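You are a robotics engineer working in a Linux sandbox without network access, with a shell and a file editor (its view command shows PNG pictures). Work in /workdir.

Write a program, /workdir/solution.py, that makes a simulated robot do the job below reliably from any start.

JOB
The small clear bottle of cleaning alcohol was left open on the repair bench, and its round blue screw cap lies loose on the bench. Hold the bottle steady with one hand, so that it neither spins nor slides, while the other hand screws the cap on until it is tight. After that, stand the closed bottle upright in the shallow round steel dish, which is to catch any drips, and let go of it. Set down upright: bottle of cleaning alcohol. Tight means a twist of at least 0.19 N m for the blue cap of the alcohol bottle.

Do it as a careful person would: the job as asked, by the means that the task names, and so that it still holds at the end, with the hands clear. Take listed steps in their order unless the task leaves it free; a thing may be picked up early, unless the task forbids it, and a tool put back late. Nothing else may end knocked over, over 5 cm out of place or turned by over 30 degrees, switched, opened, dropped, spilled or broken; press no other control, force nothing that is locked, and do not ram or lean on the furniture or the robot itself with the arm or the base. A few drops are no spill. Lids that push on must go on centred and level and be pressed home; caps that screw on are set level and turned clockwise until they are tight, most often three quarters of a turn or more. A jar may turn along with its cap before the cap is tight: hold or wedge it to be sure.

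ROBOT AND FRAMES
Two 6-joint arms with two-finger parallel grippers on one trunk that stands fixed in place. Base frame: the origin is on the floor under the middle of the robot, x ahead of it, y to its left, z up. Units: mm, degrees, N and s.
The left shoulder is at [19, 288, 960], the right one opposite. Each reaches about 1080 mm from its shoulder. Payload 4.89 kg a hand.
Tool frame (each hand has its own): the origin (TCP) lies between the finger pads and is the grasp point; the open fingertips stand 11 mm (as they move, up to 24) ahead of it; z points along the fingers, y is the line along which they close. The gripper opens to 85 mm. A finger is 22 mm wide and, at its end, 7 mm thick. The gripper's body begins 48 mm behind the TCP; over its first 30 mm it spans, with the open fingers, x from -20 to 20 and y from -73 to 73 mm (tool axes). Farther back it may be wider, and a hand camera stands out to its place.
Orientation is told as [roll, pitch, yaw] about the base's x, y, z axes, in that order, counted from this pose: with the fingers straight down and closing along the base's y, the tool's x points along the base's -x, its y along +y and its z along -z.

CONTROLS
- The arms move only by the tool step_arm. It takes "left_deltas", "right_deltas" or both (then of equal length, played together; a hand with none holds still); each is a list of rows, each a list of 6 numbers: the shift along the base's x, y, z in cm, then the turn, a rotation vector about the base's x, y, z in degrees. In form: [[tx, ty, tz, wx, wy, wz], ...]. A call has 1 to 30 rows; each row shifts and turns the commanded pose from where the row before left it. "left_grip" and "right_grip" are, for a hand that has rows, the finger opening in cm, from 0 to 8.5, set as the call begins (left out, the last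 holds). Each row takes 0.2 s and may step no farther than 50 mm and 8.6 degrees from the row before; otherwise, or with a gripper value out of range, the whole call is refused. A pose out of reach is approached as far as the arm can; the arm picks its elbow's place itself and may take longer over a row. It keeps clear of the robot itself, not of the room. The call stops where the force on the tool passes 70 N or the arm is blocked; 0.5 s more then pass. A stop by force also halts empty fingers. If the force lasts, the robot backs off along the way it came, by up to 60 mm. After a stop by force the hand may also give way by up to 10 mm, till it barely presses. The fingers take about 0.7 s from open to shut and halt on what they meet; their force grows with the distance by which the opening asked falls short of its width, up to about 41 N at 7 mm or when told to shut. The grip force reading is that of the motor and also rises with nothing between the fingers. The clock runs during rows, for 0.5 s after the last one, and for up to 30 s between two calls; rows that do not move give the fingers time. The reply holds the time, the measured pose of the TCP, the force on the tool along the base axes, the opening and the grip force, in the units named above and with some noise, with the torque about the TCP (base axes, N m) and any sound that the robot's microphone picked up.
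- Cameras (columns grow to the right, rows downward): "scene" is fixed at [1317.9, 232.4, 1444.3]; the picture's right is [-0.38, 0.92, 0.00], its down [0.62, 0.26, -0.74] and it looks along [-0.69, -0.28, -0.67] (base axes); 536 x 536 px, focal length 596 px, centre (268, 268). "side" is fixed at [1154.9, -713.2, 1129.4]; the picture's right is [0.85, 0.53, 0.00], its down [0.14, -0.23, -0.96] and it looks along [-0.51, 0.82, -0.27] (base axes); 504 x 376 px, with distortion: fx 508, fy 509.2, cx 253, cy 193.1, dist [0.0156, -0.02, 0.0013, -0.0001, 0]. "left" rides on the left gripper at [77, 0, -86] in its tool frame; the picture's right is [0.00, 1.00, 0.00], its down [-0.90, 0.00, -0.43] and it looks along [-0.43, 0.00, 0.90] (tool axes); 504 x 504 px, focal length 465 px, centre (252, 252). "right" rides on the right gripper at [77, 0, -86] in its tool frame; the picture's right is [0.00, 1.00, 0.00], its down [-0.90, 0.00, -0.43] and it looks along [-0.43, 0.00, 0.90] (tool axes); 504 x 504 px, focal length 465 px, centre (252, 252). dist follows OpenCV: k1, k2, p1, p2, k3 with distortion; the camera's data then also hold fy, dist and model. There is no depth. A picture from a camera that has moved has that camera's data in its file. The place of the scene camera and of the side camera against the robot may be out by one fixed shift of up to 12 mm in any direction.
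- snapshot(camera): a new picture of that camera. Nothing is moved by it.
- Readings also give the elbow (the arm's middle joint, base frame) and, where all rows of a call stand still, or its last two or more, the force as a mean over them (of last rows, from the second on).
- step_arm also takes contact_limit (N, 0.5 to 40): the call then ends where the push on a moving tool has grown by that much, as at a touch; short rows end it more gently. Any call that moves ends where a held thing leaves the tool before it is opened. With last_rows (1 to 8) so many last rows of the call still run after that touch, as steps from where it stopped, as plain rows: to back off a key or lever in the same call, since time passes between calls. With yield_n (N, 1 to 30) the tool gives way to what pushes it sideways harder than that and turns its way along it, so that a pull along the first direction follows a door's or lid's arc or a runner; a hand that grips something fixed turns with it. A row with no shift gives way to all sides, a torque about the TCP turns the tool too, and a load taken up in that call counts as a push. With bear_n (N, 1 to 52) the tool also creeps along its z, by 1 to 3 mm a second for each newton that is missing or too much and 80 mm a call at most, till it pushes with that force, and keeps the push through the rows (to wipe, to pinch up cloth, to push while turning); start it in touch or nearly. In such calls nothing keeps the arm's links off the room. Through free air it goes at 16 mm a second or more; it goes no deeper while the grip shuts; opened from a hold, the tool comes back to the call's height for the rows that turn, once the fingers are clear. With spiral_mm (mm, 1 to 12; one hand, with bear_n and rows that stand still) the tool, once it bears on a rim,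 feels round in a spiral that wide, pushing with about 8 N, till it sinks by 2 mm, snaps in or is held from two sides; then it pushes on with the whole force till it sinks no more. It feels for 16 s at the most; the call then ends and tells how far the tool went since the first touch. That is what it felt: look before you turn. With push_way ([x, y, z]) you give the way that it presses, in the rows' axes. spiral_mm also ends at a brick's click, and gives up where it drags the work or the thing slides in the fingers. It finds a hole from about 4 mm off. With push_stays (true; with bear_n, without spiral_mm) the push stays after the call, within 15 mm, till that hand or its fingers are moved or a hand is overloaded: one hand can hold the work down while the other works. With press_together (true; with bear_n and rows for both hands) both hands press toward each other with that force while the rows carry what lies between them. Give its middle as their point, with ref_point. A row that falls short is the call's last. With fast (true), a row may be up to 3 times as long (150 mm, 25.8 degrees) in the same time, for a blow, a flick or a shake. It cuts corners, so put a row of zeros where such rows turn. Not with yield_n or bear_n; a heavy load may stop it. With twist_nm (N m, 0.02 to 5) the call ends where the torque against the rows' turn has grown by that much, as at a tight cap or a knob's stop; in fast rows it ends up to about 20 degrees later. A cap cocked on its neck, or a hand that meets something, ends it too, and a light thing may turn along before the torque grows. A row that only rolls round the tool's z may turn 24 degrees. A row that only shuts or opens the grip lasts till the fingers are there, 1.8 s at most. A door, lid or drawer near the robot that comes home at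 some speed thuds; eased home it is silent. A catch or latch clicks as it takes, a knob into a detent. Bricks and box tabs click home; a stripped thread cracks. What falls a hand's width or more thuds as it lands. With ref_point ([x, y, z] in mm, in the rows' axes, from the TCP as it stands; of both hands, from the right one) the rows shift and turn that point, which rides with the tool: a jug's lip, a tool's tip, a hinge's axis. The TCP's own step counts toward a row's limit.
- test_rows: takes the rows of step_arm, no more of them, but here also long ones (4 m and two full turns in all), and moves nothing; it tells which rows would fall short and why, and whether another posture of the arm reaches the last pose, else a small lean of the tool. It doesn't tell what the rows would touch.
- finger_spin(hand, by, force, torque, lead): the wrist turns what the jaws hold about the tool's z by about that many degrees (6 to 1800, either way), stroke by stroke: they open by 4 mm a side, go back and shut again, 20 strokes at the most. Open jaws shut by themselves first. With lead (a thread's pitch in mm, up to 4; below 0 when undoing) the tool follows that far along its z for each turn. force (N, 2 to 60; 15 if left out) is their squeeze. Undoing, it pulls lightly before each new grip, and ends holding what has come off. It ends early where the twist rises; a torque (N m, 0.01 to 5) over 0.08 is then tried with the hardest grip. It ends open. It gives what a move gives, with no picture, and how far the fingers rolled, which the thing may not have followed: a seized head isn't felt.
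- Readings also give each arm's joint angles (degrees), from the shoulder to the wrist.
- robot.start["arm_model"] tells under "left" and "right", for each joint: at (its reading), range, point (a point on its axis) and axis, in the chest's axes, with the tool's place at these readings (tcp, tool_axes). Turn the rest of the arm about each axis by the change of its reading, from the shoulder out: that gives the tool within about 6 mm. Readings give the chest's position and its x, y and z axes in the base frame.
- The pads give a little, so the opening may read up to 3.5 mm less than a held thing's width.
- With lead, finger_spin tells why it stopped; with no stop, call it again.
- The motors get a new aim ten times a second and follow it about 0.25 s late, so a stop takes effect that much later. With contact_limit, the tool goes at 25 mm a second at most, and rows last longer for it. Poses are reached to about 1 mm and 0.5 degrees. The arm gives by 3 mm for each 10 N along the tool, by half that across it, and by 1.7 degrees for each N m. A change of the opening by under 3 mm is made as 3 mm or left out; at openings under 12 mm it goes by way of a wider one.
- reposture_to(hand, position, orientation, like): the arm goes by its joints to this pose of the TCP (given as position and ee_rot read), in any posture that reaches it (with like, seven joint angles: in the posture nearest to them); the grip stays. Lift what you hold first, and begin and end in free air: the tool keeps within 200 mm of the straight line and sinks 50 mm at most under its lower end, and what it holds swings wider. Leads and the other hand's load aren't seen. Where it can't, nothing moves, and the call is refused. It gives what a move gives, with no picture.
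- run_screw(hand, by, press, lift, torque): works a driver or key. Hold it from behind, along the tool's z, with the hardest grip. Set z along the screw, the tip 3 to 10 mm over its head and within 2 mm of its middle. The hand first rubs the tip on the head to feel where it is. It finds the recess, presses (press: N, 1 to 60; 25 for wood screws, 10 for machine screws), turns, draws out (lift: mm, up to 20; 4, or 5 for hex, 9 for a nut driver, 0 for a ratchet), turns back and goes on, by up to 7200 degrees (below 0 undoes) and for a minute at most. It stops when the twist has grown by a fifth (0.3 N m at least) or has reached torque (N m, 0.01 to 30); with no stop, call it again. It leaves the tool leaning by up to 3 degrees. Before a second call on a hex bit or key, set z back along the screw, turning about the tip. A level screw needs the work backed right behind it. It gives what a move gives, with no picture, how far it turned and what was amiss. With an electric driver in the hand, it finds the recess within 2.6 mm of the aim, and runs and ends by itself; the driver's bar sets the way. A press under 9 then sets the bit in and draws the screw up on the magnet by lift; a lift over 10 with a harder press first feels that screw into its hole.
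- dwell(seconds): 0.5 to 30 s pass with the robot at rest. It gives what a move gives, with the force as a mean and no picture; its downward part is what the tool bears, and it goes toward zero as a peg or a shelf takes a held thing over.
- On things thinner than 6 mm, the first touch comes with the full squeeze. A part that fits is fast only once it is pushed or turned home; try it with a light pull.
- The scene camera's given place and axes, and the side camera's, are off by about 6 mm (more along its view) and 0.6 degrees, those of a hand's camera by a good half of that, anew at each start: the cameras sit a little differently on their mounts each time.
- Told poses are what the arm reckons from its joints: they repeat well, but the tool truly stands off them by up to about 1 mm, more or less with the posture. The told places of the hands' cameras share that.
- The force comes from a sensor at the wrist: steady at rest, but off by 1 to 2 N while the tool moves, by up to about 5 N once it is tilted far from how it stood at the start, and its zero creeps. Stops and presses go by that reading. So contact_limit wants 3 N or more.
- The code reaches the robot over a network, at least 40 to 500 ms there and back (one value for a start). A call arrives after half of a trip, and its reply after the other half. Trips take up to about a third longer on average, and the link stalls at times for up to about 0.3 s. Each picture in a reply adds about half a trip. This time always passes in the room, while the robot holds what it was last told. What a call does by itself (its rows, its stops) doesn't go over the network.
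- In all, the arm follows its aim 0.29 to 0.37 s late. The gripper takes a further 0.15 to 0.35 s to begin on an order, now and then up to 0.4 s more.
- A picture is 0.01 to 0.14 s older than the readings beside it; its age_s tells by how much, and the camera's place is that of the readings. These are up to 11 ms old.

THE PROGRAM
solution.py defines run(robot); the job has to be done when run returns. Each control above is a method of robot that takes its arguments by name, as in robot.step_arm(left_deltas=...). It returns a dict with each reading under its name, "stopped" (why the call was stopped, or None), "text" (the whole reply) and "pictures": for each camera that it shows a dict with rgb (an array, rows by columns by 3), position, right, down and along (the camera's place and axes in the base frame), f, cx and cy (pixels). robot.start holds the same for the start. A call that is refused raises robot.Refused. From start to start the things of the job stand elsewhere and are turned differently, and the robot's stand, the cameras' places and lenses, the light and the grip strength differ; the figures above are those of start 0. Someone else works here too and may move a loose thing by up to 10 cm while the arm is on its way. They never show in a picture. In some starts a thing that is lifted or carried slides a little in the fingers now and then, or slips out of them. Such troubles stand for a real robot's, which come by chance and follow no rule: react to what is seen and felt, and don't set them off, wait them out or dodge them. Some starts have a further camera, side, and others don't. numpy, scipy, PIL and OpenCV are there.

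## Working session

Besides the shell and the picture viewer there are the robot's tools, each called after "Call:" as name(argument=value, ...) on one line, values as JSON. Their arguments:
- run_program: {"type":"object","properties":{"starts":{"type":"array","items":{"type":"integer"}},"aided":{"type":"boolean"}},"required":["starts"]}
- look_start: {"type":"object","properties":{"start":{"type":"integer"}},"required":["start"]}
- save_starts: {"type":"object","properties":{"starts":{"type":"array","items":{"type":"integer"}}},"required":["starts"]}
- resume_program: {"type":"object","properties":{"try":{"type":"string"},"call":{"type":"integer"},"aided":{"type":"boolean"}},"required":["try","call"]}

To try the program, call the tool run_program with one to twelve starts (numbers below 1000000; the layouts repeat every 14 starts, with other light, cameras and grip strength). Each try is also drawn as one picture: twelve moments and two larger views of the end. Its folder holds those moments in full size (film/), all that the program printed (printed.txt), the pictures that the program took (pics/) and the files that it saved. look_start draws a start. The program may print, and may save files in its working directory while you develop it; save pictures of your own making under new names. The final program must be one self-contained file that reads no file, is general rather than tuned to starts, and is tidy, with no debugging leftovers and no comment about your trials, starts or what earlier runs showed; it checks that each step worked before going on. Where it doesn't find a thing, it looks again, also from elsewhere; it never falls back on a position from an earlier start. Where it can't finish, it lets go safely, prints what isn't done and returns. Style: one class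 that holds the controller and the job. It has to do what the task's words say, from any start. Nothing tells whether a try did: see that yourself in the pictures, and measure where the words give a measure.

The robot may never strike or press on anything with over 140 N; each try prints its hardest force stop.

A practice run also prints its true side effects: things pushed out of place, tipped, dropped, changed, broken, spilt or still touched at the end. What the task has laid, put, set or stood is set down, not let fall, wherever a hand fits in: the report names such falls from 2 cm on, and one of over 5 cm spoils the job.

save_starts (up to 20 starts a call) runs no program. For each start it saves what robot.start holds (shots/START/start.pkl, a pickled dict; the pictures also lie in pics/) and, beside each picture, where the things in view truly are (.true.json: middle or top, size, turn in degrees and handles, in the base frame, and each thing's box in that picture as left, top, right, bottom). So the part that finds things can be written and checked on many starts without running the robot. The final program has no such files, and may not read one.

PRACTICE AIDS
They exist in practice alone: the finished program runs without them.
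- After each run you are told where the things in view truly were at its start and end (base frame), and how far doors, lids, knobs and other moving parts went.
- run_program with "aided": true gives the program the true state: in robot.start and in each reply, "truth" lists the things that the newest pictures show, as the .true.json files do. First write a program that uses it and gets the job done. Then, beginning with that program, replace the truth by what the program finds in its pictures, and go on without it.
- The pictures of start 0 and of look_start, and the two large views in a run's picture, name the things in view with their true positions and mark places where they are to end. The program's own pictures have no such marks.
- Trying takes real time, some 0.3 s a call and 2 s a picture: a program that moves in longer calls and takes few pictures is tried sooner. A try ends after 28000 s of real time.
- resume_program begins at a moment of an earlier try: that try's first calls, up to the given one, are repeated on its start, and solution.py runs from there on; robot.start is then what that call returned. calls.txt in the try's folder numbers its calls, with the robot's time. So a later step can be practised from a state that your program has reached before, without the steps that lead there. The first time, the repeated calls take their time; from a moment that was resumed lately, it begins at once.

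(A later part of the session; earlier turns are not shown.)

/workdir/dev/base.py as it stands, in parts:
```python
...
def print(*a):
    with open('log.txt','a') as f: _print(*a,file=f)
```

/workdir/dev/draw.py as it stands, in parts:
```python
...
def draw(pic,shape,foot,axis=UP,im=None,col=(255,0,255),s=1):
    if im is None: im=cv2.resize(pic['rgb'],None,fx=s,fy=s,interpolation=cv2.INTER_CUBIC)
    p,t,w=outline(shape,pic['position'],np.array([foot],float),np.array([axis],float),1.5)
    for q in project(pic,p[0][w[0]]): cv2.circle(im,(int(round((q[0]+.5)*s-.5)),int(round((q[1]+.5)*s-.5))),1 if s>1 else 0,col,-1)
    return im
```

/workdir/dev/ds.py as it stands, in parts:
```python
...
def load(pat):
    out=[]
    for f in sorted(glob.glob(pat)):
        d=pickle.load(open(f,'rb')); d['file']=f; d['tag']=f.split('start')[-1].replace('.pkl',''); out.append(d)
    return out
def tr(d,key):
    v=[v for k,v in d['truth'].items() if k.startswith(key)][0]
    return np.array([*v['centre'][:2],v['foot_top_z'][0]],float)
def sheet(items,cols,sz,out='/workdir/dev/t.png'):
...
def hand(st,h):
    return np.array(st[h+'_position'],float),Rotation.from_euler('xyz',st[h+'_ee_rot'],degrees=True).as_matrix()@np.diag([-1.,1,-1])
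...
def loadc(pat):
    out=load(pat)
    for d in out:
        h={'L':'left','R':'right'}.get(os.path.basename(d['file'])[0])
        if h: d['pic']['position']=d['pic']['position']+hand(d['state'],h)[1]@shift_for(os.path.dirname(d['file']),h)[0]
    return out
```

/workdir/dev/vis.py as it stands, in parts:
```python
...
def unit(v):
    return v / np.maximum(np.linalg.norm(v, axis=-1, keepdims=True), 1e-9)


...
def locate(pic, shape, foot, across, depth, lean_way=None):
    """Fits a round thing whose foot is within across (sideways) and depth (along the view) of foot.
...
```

```bash
cd /workdir; cat dev/base.py dev/e4.py; cat dev/ds.py dev/sheet.py dev/draw.py dev/kin.py
```

```text
import numpy as np, cv2, pickle
from scipy.spatial.transform import Rotation as Rot
DOWN=np.diag([-1.,1,-1])
np.set_printoptions(precision=2,suppress=True,linewidth=200)
def side_axes(az,tilt):
    return Rot.from_euler('xyz',[0,tilt-90,az],degrees=True).as_matrix()@np.diag([1.,-1,-1])
def down_axes(yaw,pitch=0):
    return Rot.from_euler('xyz',[0,pitch,yaw],degrees=True).as_matrix()@DOWN
def rpy(A): return [float(v) for v in Rot.from_matrix(A@DOWN.T).as_euler('xyz',degrees=True)]
class B:
    def __init__(s,robot):
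        s.hands=('left','right'); s.r=robot; s.last=robot.start; s.truth={}; s.n=0; s.note(robot.start)
    def note(s,rep,tag=None):
        s.last={**s.last,**rep}
        for t in rep.get('truth',[]) or []:
            s.truth[t['name']]=t
        if tag: s.show(tag,rep)
        return rep
    def show(s,tag,rep):
        L=s.last
        print(f"[{tag}] t={L['time_s']} stop={str(rep.get('stopped'))[:110]}")
        for h in s.hands:
            print('   ',h,L[h+'_position'],L[h+'_ee_rot'],'F',L[h+'_wrist_force'],'T',L[h+'_ft_torque'],'w',L[h+'_gripper_width'],L[h+'_gripper_force'])
        ex=[l for l in rep.get('text','').split('\n') if not l.startswith(('left_','right_','chest','time_s','left joints','right joints','stopped'))]
        if ex: print('    >>',ex)
    def pose(s,h):
        return np.array(s.last[h+'_position'],float),Rot.from_euler('xyz',s.last[h+'_ee_rot'],degrees=True).as_matrix()@DOWN
    def move(s,h,P=None,A=None,step=35,grip=None,tag=None,minrows=1,**kw):
        p,a=s.pose(h)
        d=np.zeros(3) if P is None else np.array(P,float)-p
        w=np.zeros(3) if A is None else Rot.from_matrix(A@a.T).as_rotvec(degrees=True)
        n=int(max(minrows,np.ceil(np.linalg.norm(d)/step),np.ceil(np.linalg.norm(w)/8)))
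        rows=[[float(v) for v in np.r_[d/10/n,w/n]]]*n+[[0.]*6]
        if grip is not None: kw[h+'_grip']=grip/10
        while rows:
            rep=s.note(s.r.step_arm(**{h+'_deltas':rows[:30]},**kw),tag); rows=rows[30:]
            if rep['stopped']: break
        return rep
    def snap(s,cam,name=None):
        rep=s.note(s.r.snapshot(camera=cam)); pic=rep['pictures'][cam]
        if name: s.log(name)
        if name: pickle.dump({'pic':pic,'state':{k:v for k,v in s.last.items() if k not in('pictures',)},'truth':dict(s.truth)},open(name+'.pkl','wb'))
        return pic
    def yaw(s):
        q=s.last['right_joint angles']; return q[0]-q[6]
    def roll(s,to):
        d=to-s.yaw(); n=int(max(1,np.ceil(abs(d)/20)))
        return s.note(s.r.step_arm(right_deltas=[[0,0,0,0,0,d/n]]*n+[[0.]*6]))
    def log(s,tag):
        o=[]
        for k in ('bottle','blue cap','steel'):
            v=[v for n,v in s.truth.items() if n.startswith(k)]
            if v: o.append(f"{k[:3]}{v[0]['centre']}/{v[0]['tilt']}")
        print(tag,s.last['time_s'],' '.join(o).replace('.0',''),'L',s.last['left_position'],s.last['left_gripper_width'],'R',s.last['right_position'],s.last['right_gripper_width'])
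    def t(s,key):
        return np.array([v for k,v in s.truth.items() if k.startswith(key)][0]['centre'],float)
_print=print
def print(*a):
    with open('log.txt','a') as f: _print(*a,file=f)
def azim(p): return np.degrees(np.arctan2(p[1]-420,p[0]-60))
def unit(az): return np.array([np.cos(np.radians(az)),np.sin(np.radians(az)),0])
TILT=11; GZ=814
def run(robot):
    b=B(robot); b.hands=[]; b.log('start')
    b.note(robot.reposture_to(hand='left',position=[540,220,1020],orientation=rpy(side_axes(-28,20)),like=[15,30,0,100,30,-80,0]))
    b.snap('left','Lover')
    # cap
    cap=b.t('blue cap')
    b.move('right',np.r_[cap[:2],1020],down_axes(0),grip=45); b.snap('right','Rhigh')
    for k in range(3):
        cap=b.t('blue cap'); bot=b.t('bottle')
        yaw=np.degrees(np.arctan2(*(bot-cap)[1::-1]))
        b.move('right',np.r_[cap[:2],925]); b.roll(yaw-180 if yaw>40 else yaw+180 if yaw<0 else yaw-150); b.snap('right',f'Ropp{k}')
        b.roll(yaw); b.snap('right',f'Rhov{k}')
        if np.linalg.norm(b.t('blue cap')-cap)>3: continue
        b.move('right',np.r_[cap[:2],805]); b.snap('right',f'Rlow{k}')
        if np.linalg.norm(b.t('blue cap')-cap)<3: break
    b.move('right',np.r_[cap[:2],770],contact_limit=4,step=4); z=b.pose('right')[0][2]; print('touch',z)
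    b.move('right',np.r_[cap[:2],z+3.5]); b.snap('right','Rpre')
    b.move('right',grip=0); b.snap('right','Rgrip'); print('grip force',b.last['right_gripper_force'])
    b.move('right',np.r_[cap[:2],930]); b.snap('right','Rlift')
    for k in range(3):
        bot=b.t('bottle'); az=azim(bot); u=unit(az); A=side_axes(az,TILT)
        b.move('right',np.r_[(bot-130*unit(az+90))[:2],930]) if k==0 and np.hypot(bot[0]-60,bot[1]+420)<1000 else None
        b.move('left',np.r_[bot[:2],900]-170*u,A); b.snap('left',f'La{k}')
        if np.linalg.norm(b.t('bottle')-bot)>3: continue
        b.move('left',np.r_[bot[:2],GZ+10]-130*u,A); 
        b.move('left',np.r_[bot[:2],GZ]-70*u,A); b.snap('left',f'Lb{k}')
        if np.linalg.norm(b.t('bottle')-bot)>3: continue
        b.move('left',np.r_[bot[:2],GZ]-4*u,A,step=15); b.snap('left',f'Lc{k}')
        if np.linalg.norm(b.t('bottle')-bot)<3: break
    b.move('left',grip=0); b.snap('left','Lgrip'); print('grip force',b.last['left_gripper_force'])
    bot=b.t('bottle'); far=np.hypot(bot[0]-60,bot[1]+420)-885
    if far>0:
        p=b.pose('left')[0]; b.move('left',p+[0,0,5]); p=p-[far/0.9,0,0]; b.move('left',p+[0,0,5],step=15); b.move('left',p-[0,0,3],contact_limit=3,step=2); b.snap('left','Lmoved'); bot=b.t('bottle')
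    b.roll(az); b.snap('right','Rwait')
    b.move('right',np.r_[bot[:2],905]); b.snap('left','Lhi')
    b.move('right',np.r_[bot[:2],892],down_axes(az)); b.snap('left','Lhov'); b.snap('right','Rneck')
    if b.last['right_gripper_width']<20 or b.t('blue cap')[2]<850: print('LOST'); b.snap('scene','Slost'); return
    d=b.t('bottle')-b.t('blue cap'); p=b.pose('right')[0]
    if np.hypot(*d[:2])>1.5: p[:2]+=d[:2]; b.move('right',p)
    b.move('right',p-[0,0,25],contact_limit=4,step=2); b.snap('left','Lseat')
    b.move('right',grip=45); b.snap('left','Lopen')
    b.roll(az+180); p=np.r_[b.t('blue cap')[:2],877]; b.move('right',p,down_axes(az+180)); b.snap('right','Rseat')
    b.move('right',grip=0); z0=b.note(robot.dwell(seconds=0.5))['right_ft_torque'][2]; y0=b.yaw()
    b.note(robot.step_arm(right_deltas=[[0,0,0,0,0,-8]]*30,bear_n=3,twist_nm=0.15))
    for i in range(14):
        r=b.note(robot.step_arm(right_deltas=[[0,0,0,0,0,-2.5]]*2+[[0.]*6]*2,bear_n=3)); T=r['right_ft_torque'][2]-z0
        if T>0.3: break
    print('turned',y0-b.yaw(),'T',T,'F',r['right_wrist_force'],b.truth['blue cap of the alcohol bottle']['yaw'])
    b.move('right',grip=45); b.move('right',b.pose('right')[0]+[0,0,25]); b.roll(20)
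    b.move('right',np.r_[(bot-150*unit(az+90))[:2],960]); b.snap('left','Ltight')
    dish=b.t('steel')
    b.move('right',[min(dish[0]-150,760),dish[1]-170,1020],down_axes(40,-15)); b.snap('right','Rdish'); b.snap('scene','Sdish')
    p=b.pose('left')[0]; b.move('left',p+[0,0,35],step=15); b.snap('left','Lup')
    for k in range(3):
        dish=b.t('steel'); az=azim(dish); u=unit(az); A=side_axes(az,TILT)
        b.move('left',np.r_[dish[:2],GZ+35]-90*u,A,step=20); b.snap('left',f'Lnear{k}')
        if np.linalg.norm(b.t('steel')-dish)>3: continue
        b.move('left',np.r_[dish[:2],GZ+35]-4*u,A,step=20); b.snap('left',f'Labove{k}'); b.snap('right',f'Rabove{k}')
        if np.linalg.norm(b.t('steel')-dish)<3: break
    print(b.last['left_joint angles'])
    b.move('left',np.r_[dish[:2],GZ-5]-4*u,A,step=4,contact_limit=4); b.snap('left','Ldown')
    b.move('left',grip=75); b.move('left',b.pose('left')[0]-120*u+[0,0,25],step=20); b.snap('left','Lend')
import pickle,glob,cv2,numpy as np,os
def load(pat):
    out=[]
    for f in sorted(glob.glob(pat)):
        d=pickle.load(open(f,'rb')); d['file']=f; d['tag']=f.split('start')[-1].replace('.pkl',''); out.append(d)
    return out
def tr(d,key):
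    v=[v for k,v in d['truth'].items() if k.startswith(key)][0]
    return np.array([*v['centre'][:2],v['foot_top_z'][0]],float)
def sheet(items,cols,sz,out='/workdir/dev/t.png'):
    t=[]
    for tag,im in items:
        im=cv2.cvtColor(np.ascontiguousarray(im),cv2.COLOR_RGB2BGR) if im.ndim==3 else cv2.cvtColor(im,cv2.COLOR_GRAY2BGR)
        s=sz/max(im.shape[:2]); im=cv2.resize(im,None,fx=s,fy=s,interpolation=cv2.INTER_AREA if s<1 else cv2.INTER_CUBIC)
        c=np.zeros((sz,sz,3),np.uint8); c[:im.shape[0],:im.shape[1]]=im[:sz,:sz]
        cv2.putText(c,tag,(4,14),0,0.5,(0,255,255),1); t.append(c)
    while len(t)%cols: t.append(np.zeros_like(t[0]))
    cv2.imwrite(out,np.vstack([np.hstack(t[i:i+cols]) for i in range(0,len(t),cols)]))
from scipy.spatial.transform import Rotation
np.set_printoptions(precision=2,suppress=True,linewidth=200)
def hand(st,h):
    return np.array(st[h+'_position'],float),Rotation.from_euler('xyz',st[h+'_ee_rot'],degrees=True).as_matrix()@np.diag([-1.,1,-1])
_SH={}
def shift_for(run,h):
    import vis
    if (run,h) not in _SH:
        s=int(run.split('start')[-1])
        if h=='left': d=load(run+'/Lover.pkl')[0]; pic,st=d['pic'],d['state']
        else: st=pickle.load(open(f'/workdir/shots/{s}/start.pkl','rb')); pic=st['pictures']['right']
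        _SH[run,h]=vis.camera_shift(pic,*hand(st,h))
    return _SH[run,h]
def loadc(pat):
    out=load(pat)
    for d in out:
        h={'L':'left','R':'right'}.get(os.path.basename(d['file'])[0])
        if h: d['pic']['position']=d['pic']['position']+hand(d['state'],h)[1]@shift_for(os.path.dirname(d['file']),h)[0]
    return out
import sys,glob,cv2,numpy as np,os
# usage: sheet.py rundir pattern cols size [names...]
d=sys.argv[1]; cols=int(sys.argv[3]); sz=int(sys.argv[4])
fs=sorted(f for p in sys.argv[2].split(',') for f in glob.glob(f'{d}/pics/{p}.png'))
t=[]
for f in fs:
    im=cv2.imread(f); s=sz/max(im.shape[:2]); im=cv2.resize(im,None,fx=s,fy=s,interpolation=cv2.INTER_AREA if s<1 else cv2.INTER_CUBIC)
    c=np.zeros((sz,sz,3),np.uint8); c[:im.shape[0],:im.shape[1]]=im[:sz,:sz]
    cv2.putText(c,os.path.basename(f)[:-4],(4,16),0,0.55,(0,255,255),1); t.append(c)
while len(t)%cols: t.append(np.zeros_like(t[0]))
cv2.imwrite('/workdir/dev/t.png',np.vstack([np.hstack(t[i:i+cols]) for i in range(0,len(t),cols)]))
print(len(fs))
from vis import *
def draw(pic,shape,foot,axis=UP,im=None,col=(255,0,255),s=1):
    if im is None: im=cv2.resize(pic['rgb'],None,fx=s,fy=s,interpolation=cv2.INTER_CUBIC)
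    p,t,w=outline(shape,pic['position'],np.array([foot],float),np.array([axis],float),1.5)
    for q in project(pic,p[0][w[0]]): cv2.circle(im,(int(round((q[0]+.5)*s-.5)),int(round((q[1]+.5)*s-.5))),1 if s>1 else 0,col,-1)
    return im
import numpy as np, pickle
from scipy.spatial.transform import Rotation as R
from scipy.optimize import least_squares
def fk(m,q,full=False):
    Rm=np.eye(3); t=np.zeros(3); pts=[]
    for i in range(7):
        p=np.array(m['point'][i]); a=np.array(m['axis'][i])
        pts.append(Rm@p+t+[0,0,960])
        if not a.any(): continue
        r=R.from_rotvec(np.radians(q[i]-m['at'][i])*a/np.linalg.norm(a)).as_matrix()
        t=Rm@(p-r@p)+t; Rm=Rm@r
    P=Rm@np.array(m['tcp'])+t+[0,0,960]; A=Rm@np.array(m['tool_axes']).T
    return (P,A,pts) if full else (P,A)
def side_axes(az,tilt):
    a,t=np.radians([az,tilt])
    z=np.array([np.cos(a)*np.cos(t),np.sin(a)*np.cos(t),-np.sin(t)])
    x=np.array([np.cos(a)*np.sin(t),np.sin(a)*np.sin(t),np.cos(t)])
    return np.c_[x,np.cross(z,x),z]
def ik(m,P,A,seed):
    idx=[0,1,3,4,5,6]
    def f(v):
        q=np.zeros(7); q[idx]=v; p,a=fk(m,q)
        return np.r_[p-P,300*R.from_matrix(a@A.T).as_rotvec()]
    lo=np.array(m['range'])[idx,0]; hi=np.array(m['range'])[idx,1]
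    r=least_squares(f,np.array(seed,float)[idx],bounds=(lo,hi))
    q=np.zeros(7); q[idx]=r.x
    return q,np.linalg.norm(r.fun)
if __name__=='__main__':
    import json,glob
    np.set_printoptions(precision=0,suppress=True,linewidth=200)
    for i in range(14):
        s=pickle.load(open(f'shots/{i}/start.pkl','rb')); d={}
        for f in glob.glob(f'shots/{i}/pics/*.true.json'):
            for o in json.load(open(f))['things']: d[o['name']]=np.array(o['centre'])
        b=d['bottle of cleaning alcohol']; di=d['steel screw dish']; c=d['blue cap of the alcohol bottle']
        m=s['arm_model']['left']
        out=[]
        for p in (b,di):
            az=np.degrees(np.arctan2(p[1]-420,p[0]-60))
            best=min((ik(m,np.r_[p[:2],808],side_axes(az,13),[20,50,0,80,28,-90,q6]) for q6 in (-150,0,150)),key=lambda r:r[1])
            out.append((round(az),best[0],round(best[1],1)))
        m=s['arm_model']['right']
        D=np.diag([-1.,1,-1])
        r=ik(m,np.r_[b[:2],880],D,[30,50,0,60,100,90,30])
        print(i,*out[0],'|',*out[1],'| R',r[0],round(r[1],1))
```

```bash
cd /workdir; cat runs/007_start3/log.txt; cat runs/007_start10/log.txt; cat runs/007_start10/printed.txt | head -30; python3 - <<'E'
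import pickle
s=pickle.load(open('shots/0/start.pkl','rb'))
print({k:(v if k not in('pictures',) else {c:{a:b for a,b in p.items() if a!='rgb'} for c,p in v.items()}) for k,v in s.items()})
E
cat shots/0/pics/*scene*.true.json | head -c 3000
```

```text
start 0.0 bot[737, 147, 810]/0 blu[670, -42, 766]/0 ste[940, 76, 772]/0 L [643.6, 284.0, 1007.3] 85.0 R [548.5, -114.2, 1061.6] 85.0
Lover 3.9 bot[737, 147, 810]/0 blu[670, -42, 766]/0 ste[940, 76, 772]/0 L [539.8, 220.6, 1020.0] 85.0 R [548.5, -114.2, 1061.6] 85.0
Rhigh 6.8 bot[737, 147, 810]/0 blu[670, -42, 766]/0 ste[940, 76, 772]/0 L [539.9, 220.6, 1020.2] 85.0 R [669.9, -41.8, 1020.1] 45.2
Ropp0 11.8 bot[737, 147, 810]/0 blu[670, -42, 766]/0 ste[940, 76, 772]/0 L [539.8, 220.5, 1020.2] 85.0 R [670.2, -42.0, 924.9] 45.2
Rhov0 15.8 bot[737, 147, 810]/0 blu[670, -42, 766]/0 ste[940, 76, 772]/0 L [539.8, 220.4, 1020.2] 85.0 R [670.1, -42.1, 924.8] 45.2
Rlow0 18.5 bot[737, 147, 810]/0 blu[670, -42, 766]/0 ste[940, 76, 772]/0 L [539.8, 220.4, 1020.3] 85.0 R [670.1, -42.6, 805.4] 45.2
touch 781.2
Rpre 23.2 bot[737, 147, 810]/0 blu[670, -42, 766]/0 ste[940, 76, 772]/0 L [539.8, 220.4, 1020.2] 85.0 R [670.0, -41.7, 784.3] 45.2
Rgrip 26.0 bot[737, 147, 810]/0 blu[671, -42, 767]/0 ste[940, 76, 772]/0 L [539.8, 220.4, 1020.2] 85.0 R [670.0, -41.7, 784.2] 30.4
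grip force 37.4
Rlift 28.9 bot[737, 147, 810]/0 blu[670, -43, 913]/0 ste[940, 76, 772]/0 L [539.9, 220.4, 1020.2] 85.0 R [669.8, -42.6, 930.6] 30.4
La0 33.5 bot[737, 147, 810]/0 blu[688, 26, 912]/0 ste[940, 76, 772]/0 L [578.8, 210.2, 899.9] 85.0 R [688.0, 26.3, 930.1] 30.4
Lb0 37.7 bot[737, 147, 810]/0 blu[688, 26, 912]/0 ste[940, 76, 772]/0 L [671.9, 172.8, 814.1] 85.0 R [687.9, 26.4, 930.1] 30.4
Lc0 40.7 bot[737, 147, 810]/0 blu[688, 26, 912]/0 ste[940, 76, 772]/0 L [733.8, 148.1, 814.3] 85.0 R [687.9, 26.4, 930.0] 30.4
Lgrip 44.3 bot[737, 147, 810]/0 blu[688, 26, 912]/0 ste[940, 76, 772]/0 L [733.7, 148.2, 814.5] 47.6 R [687.9, 26.6, 930.0] 30.4
grip force 36.3
Rwait 46.6 bot[737, 147, 810]/0 blu[688, 26, 766]/0 ste[940, 76, 772]/0 L [733.7, 148.1, 814.5] 47.6 R [688.0, 26.6, 930.1] 0.0
Lhi 49.3 bot[737, 148, 810]/0 blu[688, 26, 766]/0 ste[940, 76, 772]/0 L [733.7, 148.3, 814.5] 47.6 R [736.8, 147.0, 905.1] 0.0
Lhov 52.3 bot[737, 147, 810]/0 blu[688, 26, 766]/0 ste[940, 76, 772]/0 L [733.7, 148.0, 814.5] 47.6 R [736.7, 146.9, 891.5] 0.0
Rneck 52.3 bot[737, 147, 810]/0 blu[688, 26, 766]/0 ste[940, 76, 772]/0 L [733.7, 148.0, 814.5] 47.6 R [736.7, 146.9, 891.5] 0.0
LOST
Slost 52.3 bot[737, 147, 810]/0 blu[688, 26, 766]/0 ste[940, 76, 772]/0 L [733.7, 148.0, 814.5] 47.6 R [736.7, 146.9, 891.5] 0.0
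start 0.0 bot[785, 50, 810]/0 blu[712, -130, 766]/0 ste[918, -51, 772]/0 L [638.0, 219.6, 1013.9] 85.3 R [553.8, -249.7, 1043.4] 85.3
Lover 3.9 bot[785, 50, 810]/0 blu[712, -130, 766]/0 ste[918, -51, 772]/0 L [540.1, 219.7, 1019.6] 85.3 R [553.8, -249.7, 1043.4] 85.3
Rhigh 6.8 bot[785, 50, 810]/0 blu[712, -130, 766]/0 ste[918, -51, 772]/0 L [540.2, 219.6, 1019.8] 85.3 R [711.8, -130.3, 1020.0] 45.1
Ropp0 11.6 bot[785, 50, 810]/0 blu[712, -130, 766]/0 ste[918, -51, 772]/0 L [540.2, 219.6, 1019.8] 85.3 R [712.8, -129.8, 925.0] 45.1
Rhov0 15.3 bot[785, 50, 810]/0 blu[712, -130, 766]/0 ste[918, -51, 772]/0 L [540.2, 219.6, 1019.8] 85.3 R [712.8, -129.7, 925.2] 45.1
Rlow0 17.8 bot[785, 50, 810]/0 blu[712, -130, 766]/0 ste[918, -51, 772]/0 L [540.2, 219.6, 1019.8] 85.3 R [711.8, -130.5, 804.8] 45.1
touch 781.8
Rpre 22.4 bot[785, 50, 810]/0 blu[712, -130, 766]/0 ste[918, -51, 772]/0 L [540.2, 219.6, 1019.8] 85.3 R [711.3, -129.9, 785.2] 45.1
Rgrip 24.7 bot[785, 50, 810]/0 blu[712, -130, 767]/0 ste[918, -51, 772]/0 L [540.2, 219.6, 1019.8] 85.3 R [711.4, -129.9, 785.3] 30.5
grip force 39.8
Rlift 27.4 bot[785, 50, 810]/0 blu[713, -130, 911]/0 ste[918, -51, 772]/0 L [540.2, 219.5, 1019.8] 85.3 R [712.2, -129.6, 929.9] 30.5
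La0 31.9 bot[785, 50, 810]/0 blu[727, -66, 911]/0 ste[918, -51, 772]/0 L [633.9, 127.0, 899.9] 85.3 R [725.7, -66.1, 929.8] 30.5
Lb0 35.9 bot[785, 50, 810]/0 blu[727, -66, 911]/0 ste[918, -51, 772]/0 L [722.5, 81.3, 814.2] 85.3 R [725.7, -65.9, 929.8] 30.5
Lc0 38.6 bot[785, 50, 810]/0 blu[727, -66, 911]/0 ste[918, -51, 772]/0 L [781.8, 52.5, 813.9] 85.3 R [725.6, -65.7, 929.8] 30.5
Lgrip 42.0 bot[786, 51, 810]/0 blu[727, -66, 911]/0 ste[918, -51, 772]/0 L [781.7, 52.5, 814.2] 46.7 R [725.6, -65.7, 929.8] 30.5
grip force 39.7
Rwait 44.7 bot[786, 51, 810]/0 blu[727, -67, 911]/0 ste[918, -51, 772]/0 L [781.7, 52.5, 814.2] 46.7 R [725.6, -65.7, 929.8] 30.5
Lhi 47.2 bot[786, 51, 810]/0 blu[787, 49, 886]/0 ste[918, -51, 772]/0 L [781.7, 52.7, 814.2] 46.7 R [786.1, 51.1, 904.8] 30.5
Lhov 49.0 bot[786, 51, 810]/0 blu[787, 49, 874]/0 ste[918, -51, 772]/0 L [781.7, 52.6, 814.2] 46.7 R [786.1, 51.0, 892.9] 30.5
Rneck 49.0 bot[786, 51, 810]/0 blu[787, 49, 874]/0 ste[918, -51, 772]/0 L [781.7, 52.6, 814.2] 46.7 R [786.1, 51.0, 892.9] 30.5
Lseat 54.4 bot[786, 51, 810]/0 blu[786, 51, 859]/0 ste[918, -51, 772]/0 L [781.9, 52.5, 814.2] 46.7 R [784.8, 52.8, 877.5] 30.5
Lopen 56.7 bot[786, 51, 810]/0 blu[786, 51, 859]/0 ste[918, -51, 772]/0 L [781.8, 52.5, 814.2] 46.7 R [784.8, 52.7, 877.5] 45.1
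Rseat 61.6 bot[786, 51, 810]/0 blu[786, 51, 859]/0 ste[918, -51, 772]/0 L [781.7, 52.5, 814.2] 46.7 R [785.5, 51.1, 876.4] 45.1
turned 264.6 T 0.32999999999999996 F [0.3, 3.2, 3.6] -89.0
Ltight 90.6 bot[786, 51, 810]/0 blu[786, 51, 856]/0 ste[918, -51, 772]/0 L [781.4, 52.3, 814.2] 46.7 R [717.8, -82.1, 960.8] 45.1
Rdish 93.3 bot[786, 51, 810]/0 blu[786, 51, 856]/0 ste[918, -51, 772]/0 L [781.5, 52.3, 814.2] 46.7 R [760.1, -221.3, 1019.5] 45.1
Sdish 93.3 bot[786, 51, 810]/0 blu[786, 51, 856]/0 ste[918, -51, 772]/0 L [781.5, 52.3, 814.2] 46.7 R [760.1, -221.3, 1019.5] 45.1
Lup 96.1 bot[786, 51, 818]/1 blu[786, 51, 864]/1 ste[918, -51, 772]/0 L [781.6, 52.4, 848.7] 46.4 R [760.2, -221.1, 1019.5] 45.1
Lnear0 98.8 bot[843, -9, 819]/1 blu[844, -8, 865]/1 ste[918, -51, 772]/0 L [839.5, -7.5, 849.7] 46.4 R [760.2, -221.1, 1019.5] 45.1
Labove0 101.5 bot[918, -50, 819]/1 blu[918, -50, 864]/1 ste[982, -89, 772]/0 L [913.9, -49.0, 849.3] 46.4 R [760.2, -221.1, 1019.5] 45.1
Rabove0 101.5 bot[918, -50, 819]/1 blu[918, -50, 864]/1 ste[982, -89, 772]/0 L [913.9, -49.0, 849.3] 46.4 R [760.2, -221.1, 1019.5] 45.1
Lnear1 103.8 bot[908, -47, 818]/1 blu[908, -47, 864]/1 ste[982, -89, 772]/0 L [903.7, -45.3, 849.0] 46.4 R [760.2, -221.1, 1019.5] 45.1
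Labove1 106.3 bot[980, -87, 818]/1 blu[980, -87, 864]/1 ste[1045, -125, 772]/0 L [976.0, -85.7, 849.0] 46.4 R [760.2, -221.1, 1019.5] 45.1
Rabove1 106.3 bot[980, -87, 818]/1 blu[980, -87, 864]/1 ste[1045, -125, 772]/0 L [976.0, -85.7, 849.0] 46.4 R [760.2, -221.1, 1019.5] 45.1
Lnear2 108.7 bot[970, -83, 818]/1 blu[971, -83, 864]/1 ste[1045, -125, 772]/0 L [966.3, -81.6, 848.5] 46.4 R [760.3, -221.1, 1019.5] 45.1
Labove2 110.4 bot[979, -88, 818]/1 blu[979, -87, 864]/1 ste[1045, -125, 772]/0 L [974.7, -86.4, 848.3] 46.4 R [760.3, -221.1, 1019.5] 45.1
Rabove2 110.4 bot[979, -88, 818]/1 blu[979, -87, 864]/1 ste[1045, -125, 772]/0 L [974.7, -86.4, 848.3] 46.4 R [760.3, -221.1, 1019.5] 45.1
[19.5, 86.4, 0.0, 2.6, -12.3, -81.0, -1.7]
Ldown 112.6 bot[979, -88, 817]/1 blu[979, -88, 863]/1 ste[1045, -125, 772]/0 L [975.1, -86.8, 847.8] 46.4 R [760.2, -221.1, 1019.5] 45.1
Lend 117.8 bot[979, -88, 810]/0 blu[979, -88, 856]/0 ste[1045, -125, 772]/0 L [870.2, -28.0, 872.8] 74.8 R [760.2, -221.1, 1019.5] 45.1
{'stopped': None, 'text': 'time_s: 0.0\nleft_position: [545.5, 129.1, 1052.8]\nleft_ee_rot: [0.0, 0.0, 0.0]\nleft_wrist_force: [0.0, 0.0, 0.0]\nleft_ft_torque: [0.0, 0.0, 0.0]\nleft_gripper_width: 85.2\nleft_gripper_force: 0.0\nleft_joint angles: [17.2, 9.1, 0.0, 93.4, 102.5, 90.0, 17.2]\nleft_elbow: [122.0, 392.9, 1380.1]\nright_position: [513.6, -224.7, 1074.9]\nright_ee_rot: [0.0, 0.0, 0.0]\nright_wrist_force: [0.0, 0.0, 0.0]\nright_ft_torque: [0.0, 0.0, 0.0]\nright_gripper_width: 85.2\nright_gripper_force: 0.2\nright_joint angles: [7.6, -1.5, 0.0, 101.4, 100.0, 90.0, 7.6]\nright_elbow: [47.9, -414.1, 1385.0]\nchest position: [-0.0, -0.0, 960.0]\nchest axes: [[1.0, -0.0002, 0.0], [0.0002, 1.0, 0.0], [0.0, 0.0, 1.0]]', 'time_s': 0.0, 'left_position': [545.5, 129.1, 1052.8], 'left_ee_rot':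 [0.0, 0.0, 0.0], 'left_wrist_force': [0.0, 0.0, 0.0], 'left_ft_torque': [0.0, 0.0, 0.0], 'left_gripper_width': 85.2, 'left_gripper_force': 0.0, 'left_joint angles': [17.2, 9.1, 0.0, 93.4, 102.5, 90.0, 17.2], 'left_elbow': [122.0, 392.9, 1380.1], 'right_position': [513.6, -224.7, 1074.9], 'right_ee_rot': [0.0, 0.0, 0.0], 'right_wrist_force': [0.0, 0.0, 0.0], 'right_ft_torque': [0.0, 0.0, 0.0], 'right_gripper_width': 85.2, 'right_gripper_force': 0.2, 'right_joint angles': [7.6, -1.5, 0.0, 101.4, 100.0, 90.0, 7.6], 'right_elbow': [47.9, -414.1, 1385.0], 'chest position': [-0.0, -0.0, 960.0], 'chest axes': [[1.0, -0.0002, 0.0], [0.0002, 1.0, 0.0], [0.0, 0.0, 1.0]], 'pictures': {'scene': {'position': array([1317.9,  232.4, 1444.3]), 'right': array([-0.3815,  0.9244,  0.    ]), 'down': array([ 0.6189,  0.2554, -0.7428]), 'along': array([-0.6866, -0.2834, -0.6695]), 'f': 595.9, 'cx': 268.0, 'cy': 268.0, 'age_s': 0.029}, 'right': {'position': array([ 436.5, -225.3, 1161.1]), 'right': array([9.e-04, 1.e+00, 2.e-03]), 'down': array([ 0.9031, -0.0016,  0.4296]), 'along': array([ 0.4296,  0.0014, -0.9031]), 'f': 465.1, 'cx': 252.0, 'cy': 252.0, 'age_s': 0.056}, 'left': {'position': array([ 468.8,  129.3, 1138.4]), 'right': array([8.0e-04, 1.0e+00, 1.2e-03]), 'down': array([ 0.9031, -0.0013,  0.4296]), 'along': array([ 4.296e-01,  8.000e-04, -9.031e-01]), 'f': 465.1, 'cx': 252.0, 'cy': 252.0, 'age_s': 0.046}, 'side': {'position': array([1154.9, -713.2, 1129.4]), 'right': array([0.8508, 0.5255, 0.    ]), 'down': array([ 0.1411, -0.2285, -0.9633]), 'along': array([-0.5062,  0.8196, -0.2685]), 'f': 508.0, 'cx': 253.0, 'cy': 193.1, 'fy': 509.2, 'dist': array([ 0.0156, -0.02  ,  0.0013, -0.0001,  0.    ]), 'model': 'radial', 'age_s': 0.021}}, 'arm_model': {'left': {'at': [17.21, 9.08, 0.0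, 93.42, 102.51, 89.98, 17.22], 'range': [[-170.0, 170.0], [-95.0, 112.0], [0.0, 0.0], [2.0, 164.0], [-66.0, 273.0], [-170.0, 170.0], [-175.0, 175.0]], 'point': [[60.0, 420.0, 0.0], [19.2, 288.2, 0.0], [19.2, 288.2, 0.0], [122.0, 393.5, 419.7], [487.6, 280.2, 334.9], [450.0, 158.9, 334.9], [545.5, 129.3, 234.9]], 'axis': [[0.0, 0.0, -1.0], [0.2959, 0.9552, 0.0], [0.0, 0.0, 0.0], [0.2959, 0.9552, 0.0], [-0.2959, -0.9552, 0.0], [0.9552, -0.2959, 0.0002], [-0.0001, 0.0003, 1.0]], 'slides': [False, False, False, False, False, False, False], 'tcp': [545.5, 129.2, 92.8], 'tool_axes': [[-1.0, -0.0002, -0.0001], [-0.0002, 1.0, -0.0003], [0.0001, -0.0003, -1.0]]}, 'right': {'at': [7.57, -1.45, 0.0, 101.44, 100.01, 89.97, 7.56], 'range': [[-170.0, 170.0], [-95.0, 112.0], [0.0, 0.0], [2.0, 164.0], [-66.0, 273.0], [-170.0, 170.0], [-175.0, 175.0]], 'point': [[60.0, -420.0, 0.0], [41.8, -283.2, 0.0], [41.8, -283.2, 0.0], [48.4, -414.5, 424.9], [431.1, -363.6, 356.9], [414.4, -237.7, 356.9], [513.5, -224.5, 256.9]], 'axis': [[0.0, 0.0, 1.0], [-0.1317, 0.9913, 0.0], [0.0, 0.0, 0.0], [-0.1317, 0.9913, 0.0], [0.1317, -0.9913, 0.0], [-0.9913, -0.1317, -0.0004], [0.0003, 0.0005, -1.0]], 'slides': [False, False, False, False, False, False, False], 'tcp': [513.6, -224.4, 114.8], 'tool_axes': [[-1.0, -0.0001, -0.0003], [-0.0001, 1.0, 0.0005], [0.0003, 0.0005, -1.0]]}}}
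{"time_s": 0.0, "things": [{"name": "bottle of cleaning alcohol", "centre": [828.0, -79.0, 810.0], "size": [48.0, 48.0, 100.0], "yaw": 68.0, "tilt": 0, "foot_top_z": [760.0, 860.0], "box": [181, 291, 218, 356]}, {"name": "steel screw dish", "centre": [992.0, 13.0, 772.0], "size": [104.0, 101.0, 23.0], "yaw": 59.0, "tilt": 0, "foot_top_z": [760.0, 783.0], "box": [163, 415, 249, 492]}, {"name": "white cotton wipe", "centre": [644.0, -243.0, 760.0], "corners": [[678.0, -211.0, 760.0], [608.0, -204.0, 760.0], [609.0, -275.0, 760.0], [679.0, -282.0, 760.0]], "top_z": 761.0, "own_corners": [[608.0, -204.0, 760.0], [609.0, -275.0, 760.0], [679.0, -282.0, 760.0], [678.0, -211.0, 760.0]], "lies_open": 1.0, "box": [137, 227, 195, 260]}, {"name": "blue cap of the alcohol bottle", "centre": [760.0, -130.0, 766.0], "size": [29.0, 29.0, 13.0], "yaw": -90.0, "tilt": 0, "foot_top_z": [760.0, 773.0], "box": [183, 293, 201, 307]}]}
```

View /workdir/runs/007_start0/film.png

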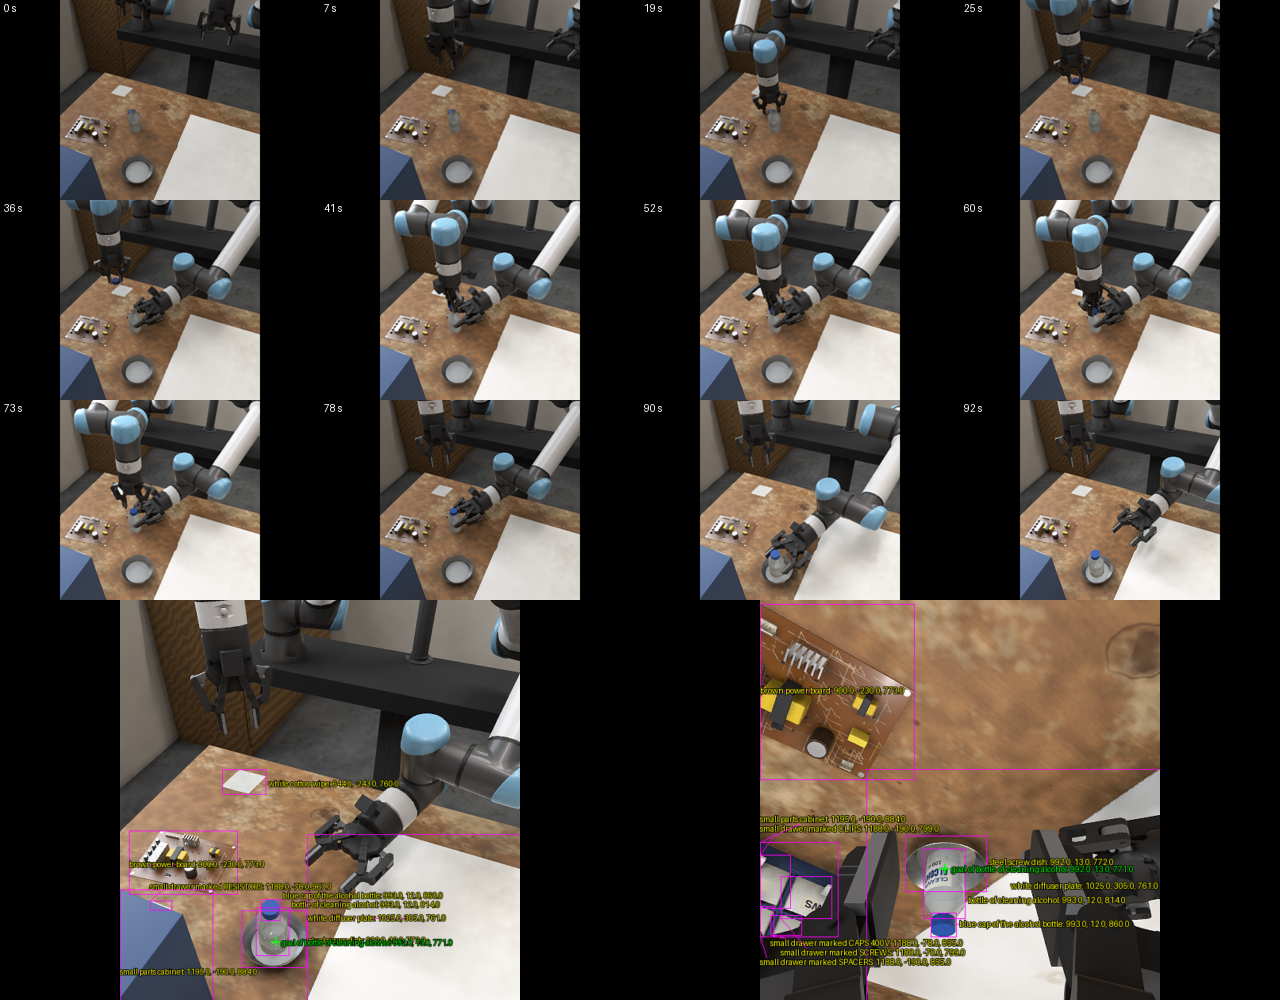

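```bash
cd /workdir/dev; cat > t2.py <<'E'
from ds import *; from vis import *; import time
def u_of(d):
    z=hand(d['state'],'left')[1][:,2]; return unit(z*[1,1,0])
def ang(a,u): return np.degrees(np.arcsin(a@u))
for run in sorted(glob.glob('../runs/007*'))+['../runs/006_start2']:
    o=run.split('start')[-1].rjust(2)
    for n in ('Lhi',):
        for d in loadc(f'{run}/{n}.pkl'):
            u=u_of(d); v=np.cross(UP,u); M=np.array([u,v,UP]); p=hand(d['state'],'left')[0]; pr=hand(d['state'],'right')[0]
            f,a,m=locate(d['pic'],NECK,p+4*u-54*UP,6,6)
            c,ca,cm=locate(d['pic'],CAP,pr-24.5*UP,8,8,u)
            o+=f" neck{M@(f-tr(d,'bottle'))} {m:.2f} cap{M@(c-pr)} {ang(ca,u):.1f} {cm:.2f}"
    for d in loadc(f'{run}/Rseat.pkl'):
        pr,A=hand(d['state'],'right')
        c,ca,cm=locate(d['pic'],CAP,pr-24.5*UP,6,6); o+=f" Rseat{M@(c-f)} {cm:.2f}"
    for n in ('Lopen',):
        for d in loadc(f'{run}/{n}.pkl'):
            c,ca,cm=locate(d['pic'],CAP,f+92*UP,6,6,u); o+=f" {n}{M@(c-f)} {ang(ca,u):.1f} {cm:.2f}"
    print(o)
    o='   '
    for n in ('Ltight','Lup','Labove0','Lend'):
        for d in loadc(f'{run}/{n}.pkl'):
            u=u_of(d); v=np.cross(UP,u); M=np.array([u,v,UP]); t=time.time()
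            c,ca,cm=locate(d['pic'],CLOSED_TOP,tr(d,'bottle'),8,8,u); tt=[v for k,v in d['truth'].items() if k.startswith('bottle')][0]['tilt']
            o+=f" {n}{(M@(c-tr(d,'bottle'))).round(1)} {ang(ca,u):.1f}/{tt} {cm:.2f}"
    print(o,round(time.time()-t,1))
E
python3 t2.py | sed 's/  */ /g'
python3 - <<'E'
import json,glob,numpy as np
for i in range(14):
    d={}
    for f in glob.glob(f'/workdir/shots/{i}/pics/*.true.json'):
        for o in json.load(open(f))['things']: d[o['name']]=o
    b,di,c=[np.array(d[k]['centre'][:2]) for k in('bottle of cleaning alcohol','steel screw dish','blue cap of the alcohol bottle')]
    L=np.array([60,420]);R=np.array([60,-420]); az=np.degrees(np.arctan2(*(b-L)[::-1]))
    print(i,b,'cap',c-b,'dish',di-b,'az %.0f Lb %.0f Ld %.0f Rb %.0f Rc %.0f'%(az,*[np.linalg.norm(x) for x in(b-L,di-L,b-R,c-R)]))
E
```

```text
 0 neck[ 0.68 0.5 -0.88] 0.76 cap[ -2.15 1.97 -25.45] 1.3 0.40 Rseat[-0.96 -1.04 93.54] 0.90 Lopen[-0.02 -0.12 92.17] 0.3 0.80
 Ltight[ 0.2 -0.2 -0.8] 0.3/0 0.63 Lup[ 0.4 -0.1 -1. ] 0.1/0 0.63 Labove0[ 0.3 0.4 -0.6] -0.2/0 0.62 Lend[-0.6 0.1 -0.9] -0.2/0 0.71 0.2
10 neck[-0.5 -0.58 0.63] 0.68 cap[ 2.06 -2.12 -26.99] 9.0 0.45 Rseat[-1.09 0.68 92.08] 0.88 Lopen[ 0.46 -0.06 92.13] 0.0 0.80
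 Ltight[ 0.2 -0.8 0.4] -0.2/0 0.65 Lup[ 1. -0.4 0.7] -0.4/1 0.60 Labove0[ 1.2 -0.6 1.1] -0.2/1 0.59 Lend[-0.7 -1. 1.3] 0.1/0 0.67 0.2
11 neck[-0.27 -0.09 -0.63] 0.67 cap[ -0.24 -0.49 -26.4 ] 0.9 0.51 Rseat[ 1.17 -0.45 94.08] 0.89 Lopen[ 0.45 -0.39 92.24] 0.5 0.80
 Ltight[-0.2 -0.7 -0.6] 0.1/0 0.64 Lup[-0.4 -0.9 -0.6] 0.1/0 0.63 Labove0[-0.1 0.1 -1.1] 0.0/0 0.64 Lend[-1.7 -0.4 -0.6] 0.1/0 0.72 0.2
12 neck[ 0.18 0.34 -0.8 ] 0.73 cap[ -0.69 0.06 -26.07] 0.5 0.68 Rseat[ 0.9 0.58 93.47] 0.89 Lopen[-0.25 -0.14 92.4 ] 0.7 0.81
 Ltight[-0.8 0. -0.9] 0.5/0 0.62 Lup[-0.7 0.1 -0.8] 0.5/0 0.60 Labove0[-0.9 -0.2 -0.5] 0.4/0 0.62 Lend[-2.6 -0.6 -1. ] 0.4/0 0.73 0.2
13 neck[ 1.07 -0.65 -0.43] 0.74 cap[ -0.24 -0.77 -27.77] 10.3 0.47 Rseat[-1.77 0.1 92.6 ] 0.89 Lopen[ 0.25 -0.35 92.16] 0.1 0.83
 Ltight[ 0.9 -0.4 -0.6] -0.1/0 0.67 Lup[ 0.7 -0.4 -1.2] -0.3/0 0.67 Labove0[ 0.7 -0.4 -0.5] -0.4/0 0.67 Lend[-0.4 -0.6 0.2] -0.7/0 0.75 0.2
 3 neck[ 0.95 -0.55 -1.07] 0.75 cap[ 6.75 1.67 -31.85] -1.6 0.18
 1.2
 4 neck[ 1.13 -0.48 -0.88] 0.77 cap[ 0.26 0.11 -25.82] 0.5 0.66 Rseat[-1.1 1.46 92.68] 0.86 Lopen[-0.51 0.38 92.43] 0.6 0.84
 Ltight[ 0.2 -0.3 -0.7] 0.3/0 0.64 Lup[ 0. -0.1 -0.6] 0.4/0 0.64 Labove0[-0.1 0.6 -0.6] 0.5/0 0.61 Lend[-1.3 0.3 -1.5] 0.2/0 0.70 0.2
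 5 neck[-0.67 0.09 -0.56] 0.72 cap[ -2.31 0.37 -25.23] 0.0 0.64 Rseat[ 0.59 0.15 92.64] 0.88 Lopen[ 0.44 -0.32 91.99] -0.1 0.81
 Ltight[ 0.1 0.5 -0.9] -0.5/0 0.66 Lup[ 0.2 0.4 -1. ] -0.5/0 0.63 Labove0[ 0.7 -0.1 -1.2] -0.7/0 0.67 Lend[-0.4 0.4 0.1] -0.7/0 0.75 0.2
 6 neck[-0.05 -0.28 -0.79] 0.76 cap[ 8.53 -0.71 -29.93] 3.8 0.43 Rseat[-1.11 -0.13 92.92] 0.90 Lopen[-0.02 -0.06 92.29] 0.0 0.82
 Ltight[ 0.4 -0.4 -0.9] -0.2/0 0.66 Lup[ 0.2 0.1 -0.9] -0.2/0 0.65 Labove0[-0.1 -0.9 -0.7] -0.2/0 0.65 Lend[-0.2 -0.8 -0.5] -0.3/0 0.73 0.2
 7 neck[ 0.12 0.33 -0.17] 0.75 cap[ 7.95 0.18 -28.06] 3.5 0.34 Rseat[ 0.26 -1.25 92.38] 0.90 Lopen[ 0.13 0.3 92.25] 0.2 0.81
 Ltight[ 0.3 0.5 -0.2] -0.1/0 0.64 Lup[ 0.1 0.9 -0.7] 0.1/0 0.63 Labove0[ 0.1 0.7 -0.6] 0.2/0 0.63 Lend[ 1. 0.5 -0.7] -0.2/0 0.73 0.2
 8 neck[-0.27 0.17 -0.88] 0.66 cap[ -1.38 0.72 -26.27] 0.3 0.66 Rseat[-0.56 -0.28 92.38] 0.87 Lopen[-0.05 -0.03 92.36] 0.4 0.77
 Ltight[-0.9 0.6 -1. ] 0.1/0 0.62 Lup[-1.2 0.6 -1.4] 0.1/0 0.62 Labove0[-0. 1. -1.5] 0.1/0 0.66 Lend[-0.8 1.4 -1.3] -0.3/0 0.72 0.2
 9 neck[-0.12 0.2 -0.69] 0.75 cap[ -0.81 0.22 -24.79] 0.2 0.66 Rseat[ 0.02 -1.14 92.28] 0.89 Lopen[-0.49 -0.03 92.21] 0.0 0.82
 Ltight[-0.2 0.1 -0.9] -0.3/0 0.66 Lup[ 0.5 -0.2 -0.1] -0.2/0 0.65 Labove0[1.9 0.4 0. ] -1.8/2 0.65 Lend[-1.2 0.9 -0.6] 0.2/0 0.72 0.2
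 2 neck[ 0.32 -1.15 -0.69] 0.74 cap[ 0.72 -1.41 -25.61] 0.1 0.74 Rseat[-0.31 0.96 92.82] 0.90 Lopen[ 0.88 0.58 92.09] 0.8 0.81
 Ltight[-0.1 -1.5 -0.6] 0.8/0 0.68 Lup[-0.6 -1.6 -0.5] 0.7/0 0.68 Labove0[-0.8 -0.4 0.2] 0.7/1 0.60 Lend[-2.7 -1.8 -0.7] 0.7/0 0.72 0.2
0 [828. -79.] cap [-68. -51.] dish [164.  92.] az -33 Lb 916 Ld 1017 Rb 840 Rc 758
1 [723. -55.] cap [ -53. -107.] dish [234. -15.] az -36 Lb 816 Ld 1022 Rb 757 Rc 662
2 [920. -41.] cap [-164.  -39.] dish [100. 124.] az -28 Lb 976 Ld 1017 Rb 940 Rc 775
3 [737. 147.] cap [ -67. -189.] dish [203. -71.] az -22 Lb 730 Ld 945 Rb 883 Rc 718
4 [676.  75.] cap [ -88. -105.] dish [298.  29.] az -29 Lb 706 Ld 967 Rb 790 Rc 656
5 [688. 134.] cap [ -18. -132.] dish [187. -27.] az -24 Lb 690 Ld 873 Rb 837 Rc 742
6 [716.  16.] cap [-78. -96.] dish [214.   3.] az -32 Lb 770 Ld 958 Rb 788 Rc 671
7 [740. 139.] cap [ -70. -100.] dish [239. -45.] az -22 Lb 736 Ld 975 Rb 880 Rc 763
8 [718.  94.] cap [ -48. -169.] dish [118. -41.] az -26 Lb 734 Ld 858 Rb 835 Rc 701
9 [786.  71.] cap [-66. -42.] dish [240. 110.] az -26 Lb 806 Ld 995 Rb 876 Rc 798
10 [785.  50.] cap [ -73. -180.] dish [ 133. -101.] az -27 Lb 814 Ld 979 Rb 864 Rc 714
11 [835.  65.] cap [ -74. -145.] dish [130. -40.] az -25 Lb 852 Ld 987 Rb 914 Rc 779
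12 [789.  -8.] cap [ -24. -122.] dish [161. -40.] az -30 Lb 845 Ld 1006 Rb 837 Rc 762
13 [675.  24.] cap [ -29. -104.] dish [194.  24.] az -33 Lb 731 Ld 890 Rb 759 Rc 677
```

```bash
cd /workdir/dev; cat > t3.py <<'E'
from ds import *; from vis import *; from draw import draw
items=[]
for s in (0,10,13,6,7,9):
  for n in ('Lhi','Lhov'):
    d=loadc(f'../runs/007_start{s}/{n}.pkl')[0]
    u=unit(hand(d['state'],'left')[1][:,2]*[1,1,0]); pr=hand(d['state'],'right')[0]
    c,ca,cm=locate(d['pic'],CAP,pr-24.5*UP,8,8,u)
    print(s,n,c-pr,ca,cm)
    items.append((f'{s} {n} {cm:.2f}',draw(d['pic'],CAP,c,ca)))
sheet(items,4,380)
E
python3 t3.py
```

```text
0 Lhi [ -0.74   2.82 -25.45] [ 0.02 -0.01  1.  ] 0.4025877123831158
0 Lhov [  0.17   0.38 -25.37] [ 0. -0.  1.] 0.6477839042873045
10 Lhi [  0.87  -2.83 -26.99] [ 0.14 -0.07  0.99] 0.44696970638287054
10 Lhov [  0.76  -2.33 -24.84] [-0.  0.  1.] 0.7201610346418288
13 Lhi [ -0.62  -0.52 -27.77] [ 0.15 -0.1   0.98] 0.47495173259981316
13 Lhov [ -0.31  -0.47 -25.01] [0. 0. 1.] 0.766896323160577
6 Lhi [  6.87  -5.1  -29.93] [ 0.06 -0.03  1.  ] 0.4250121028884173
6 Lhov [ -0.56  -0.15 -25.31] [0. 0. 1.] 0.6958535196499691
7 Lhi [  7.41  -2.88 -28.06] [ 0.06 -0.02  1.  ] 0.34070082058932455
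7 Lhov [ -0.7    1.43 -24.17] [ 0. -0.  1.] 0.6796986783336395
9 Lhi [ -0.63   0.55 -24.79] [ 0. -0.  1.] 0.6611243945776445
9 Lhov [ -1.02   0.58 -25.05] [ 0.01 -0.01  1.  ] 0.7332492485467123
```

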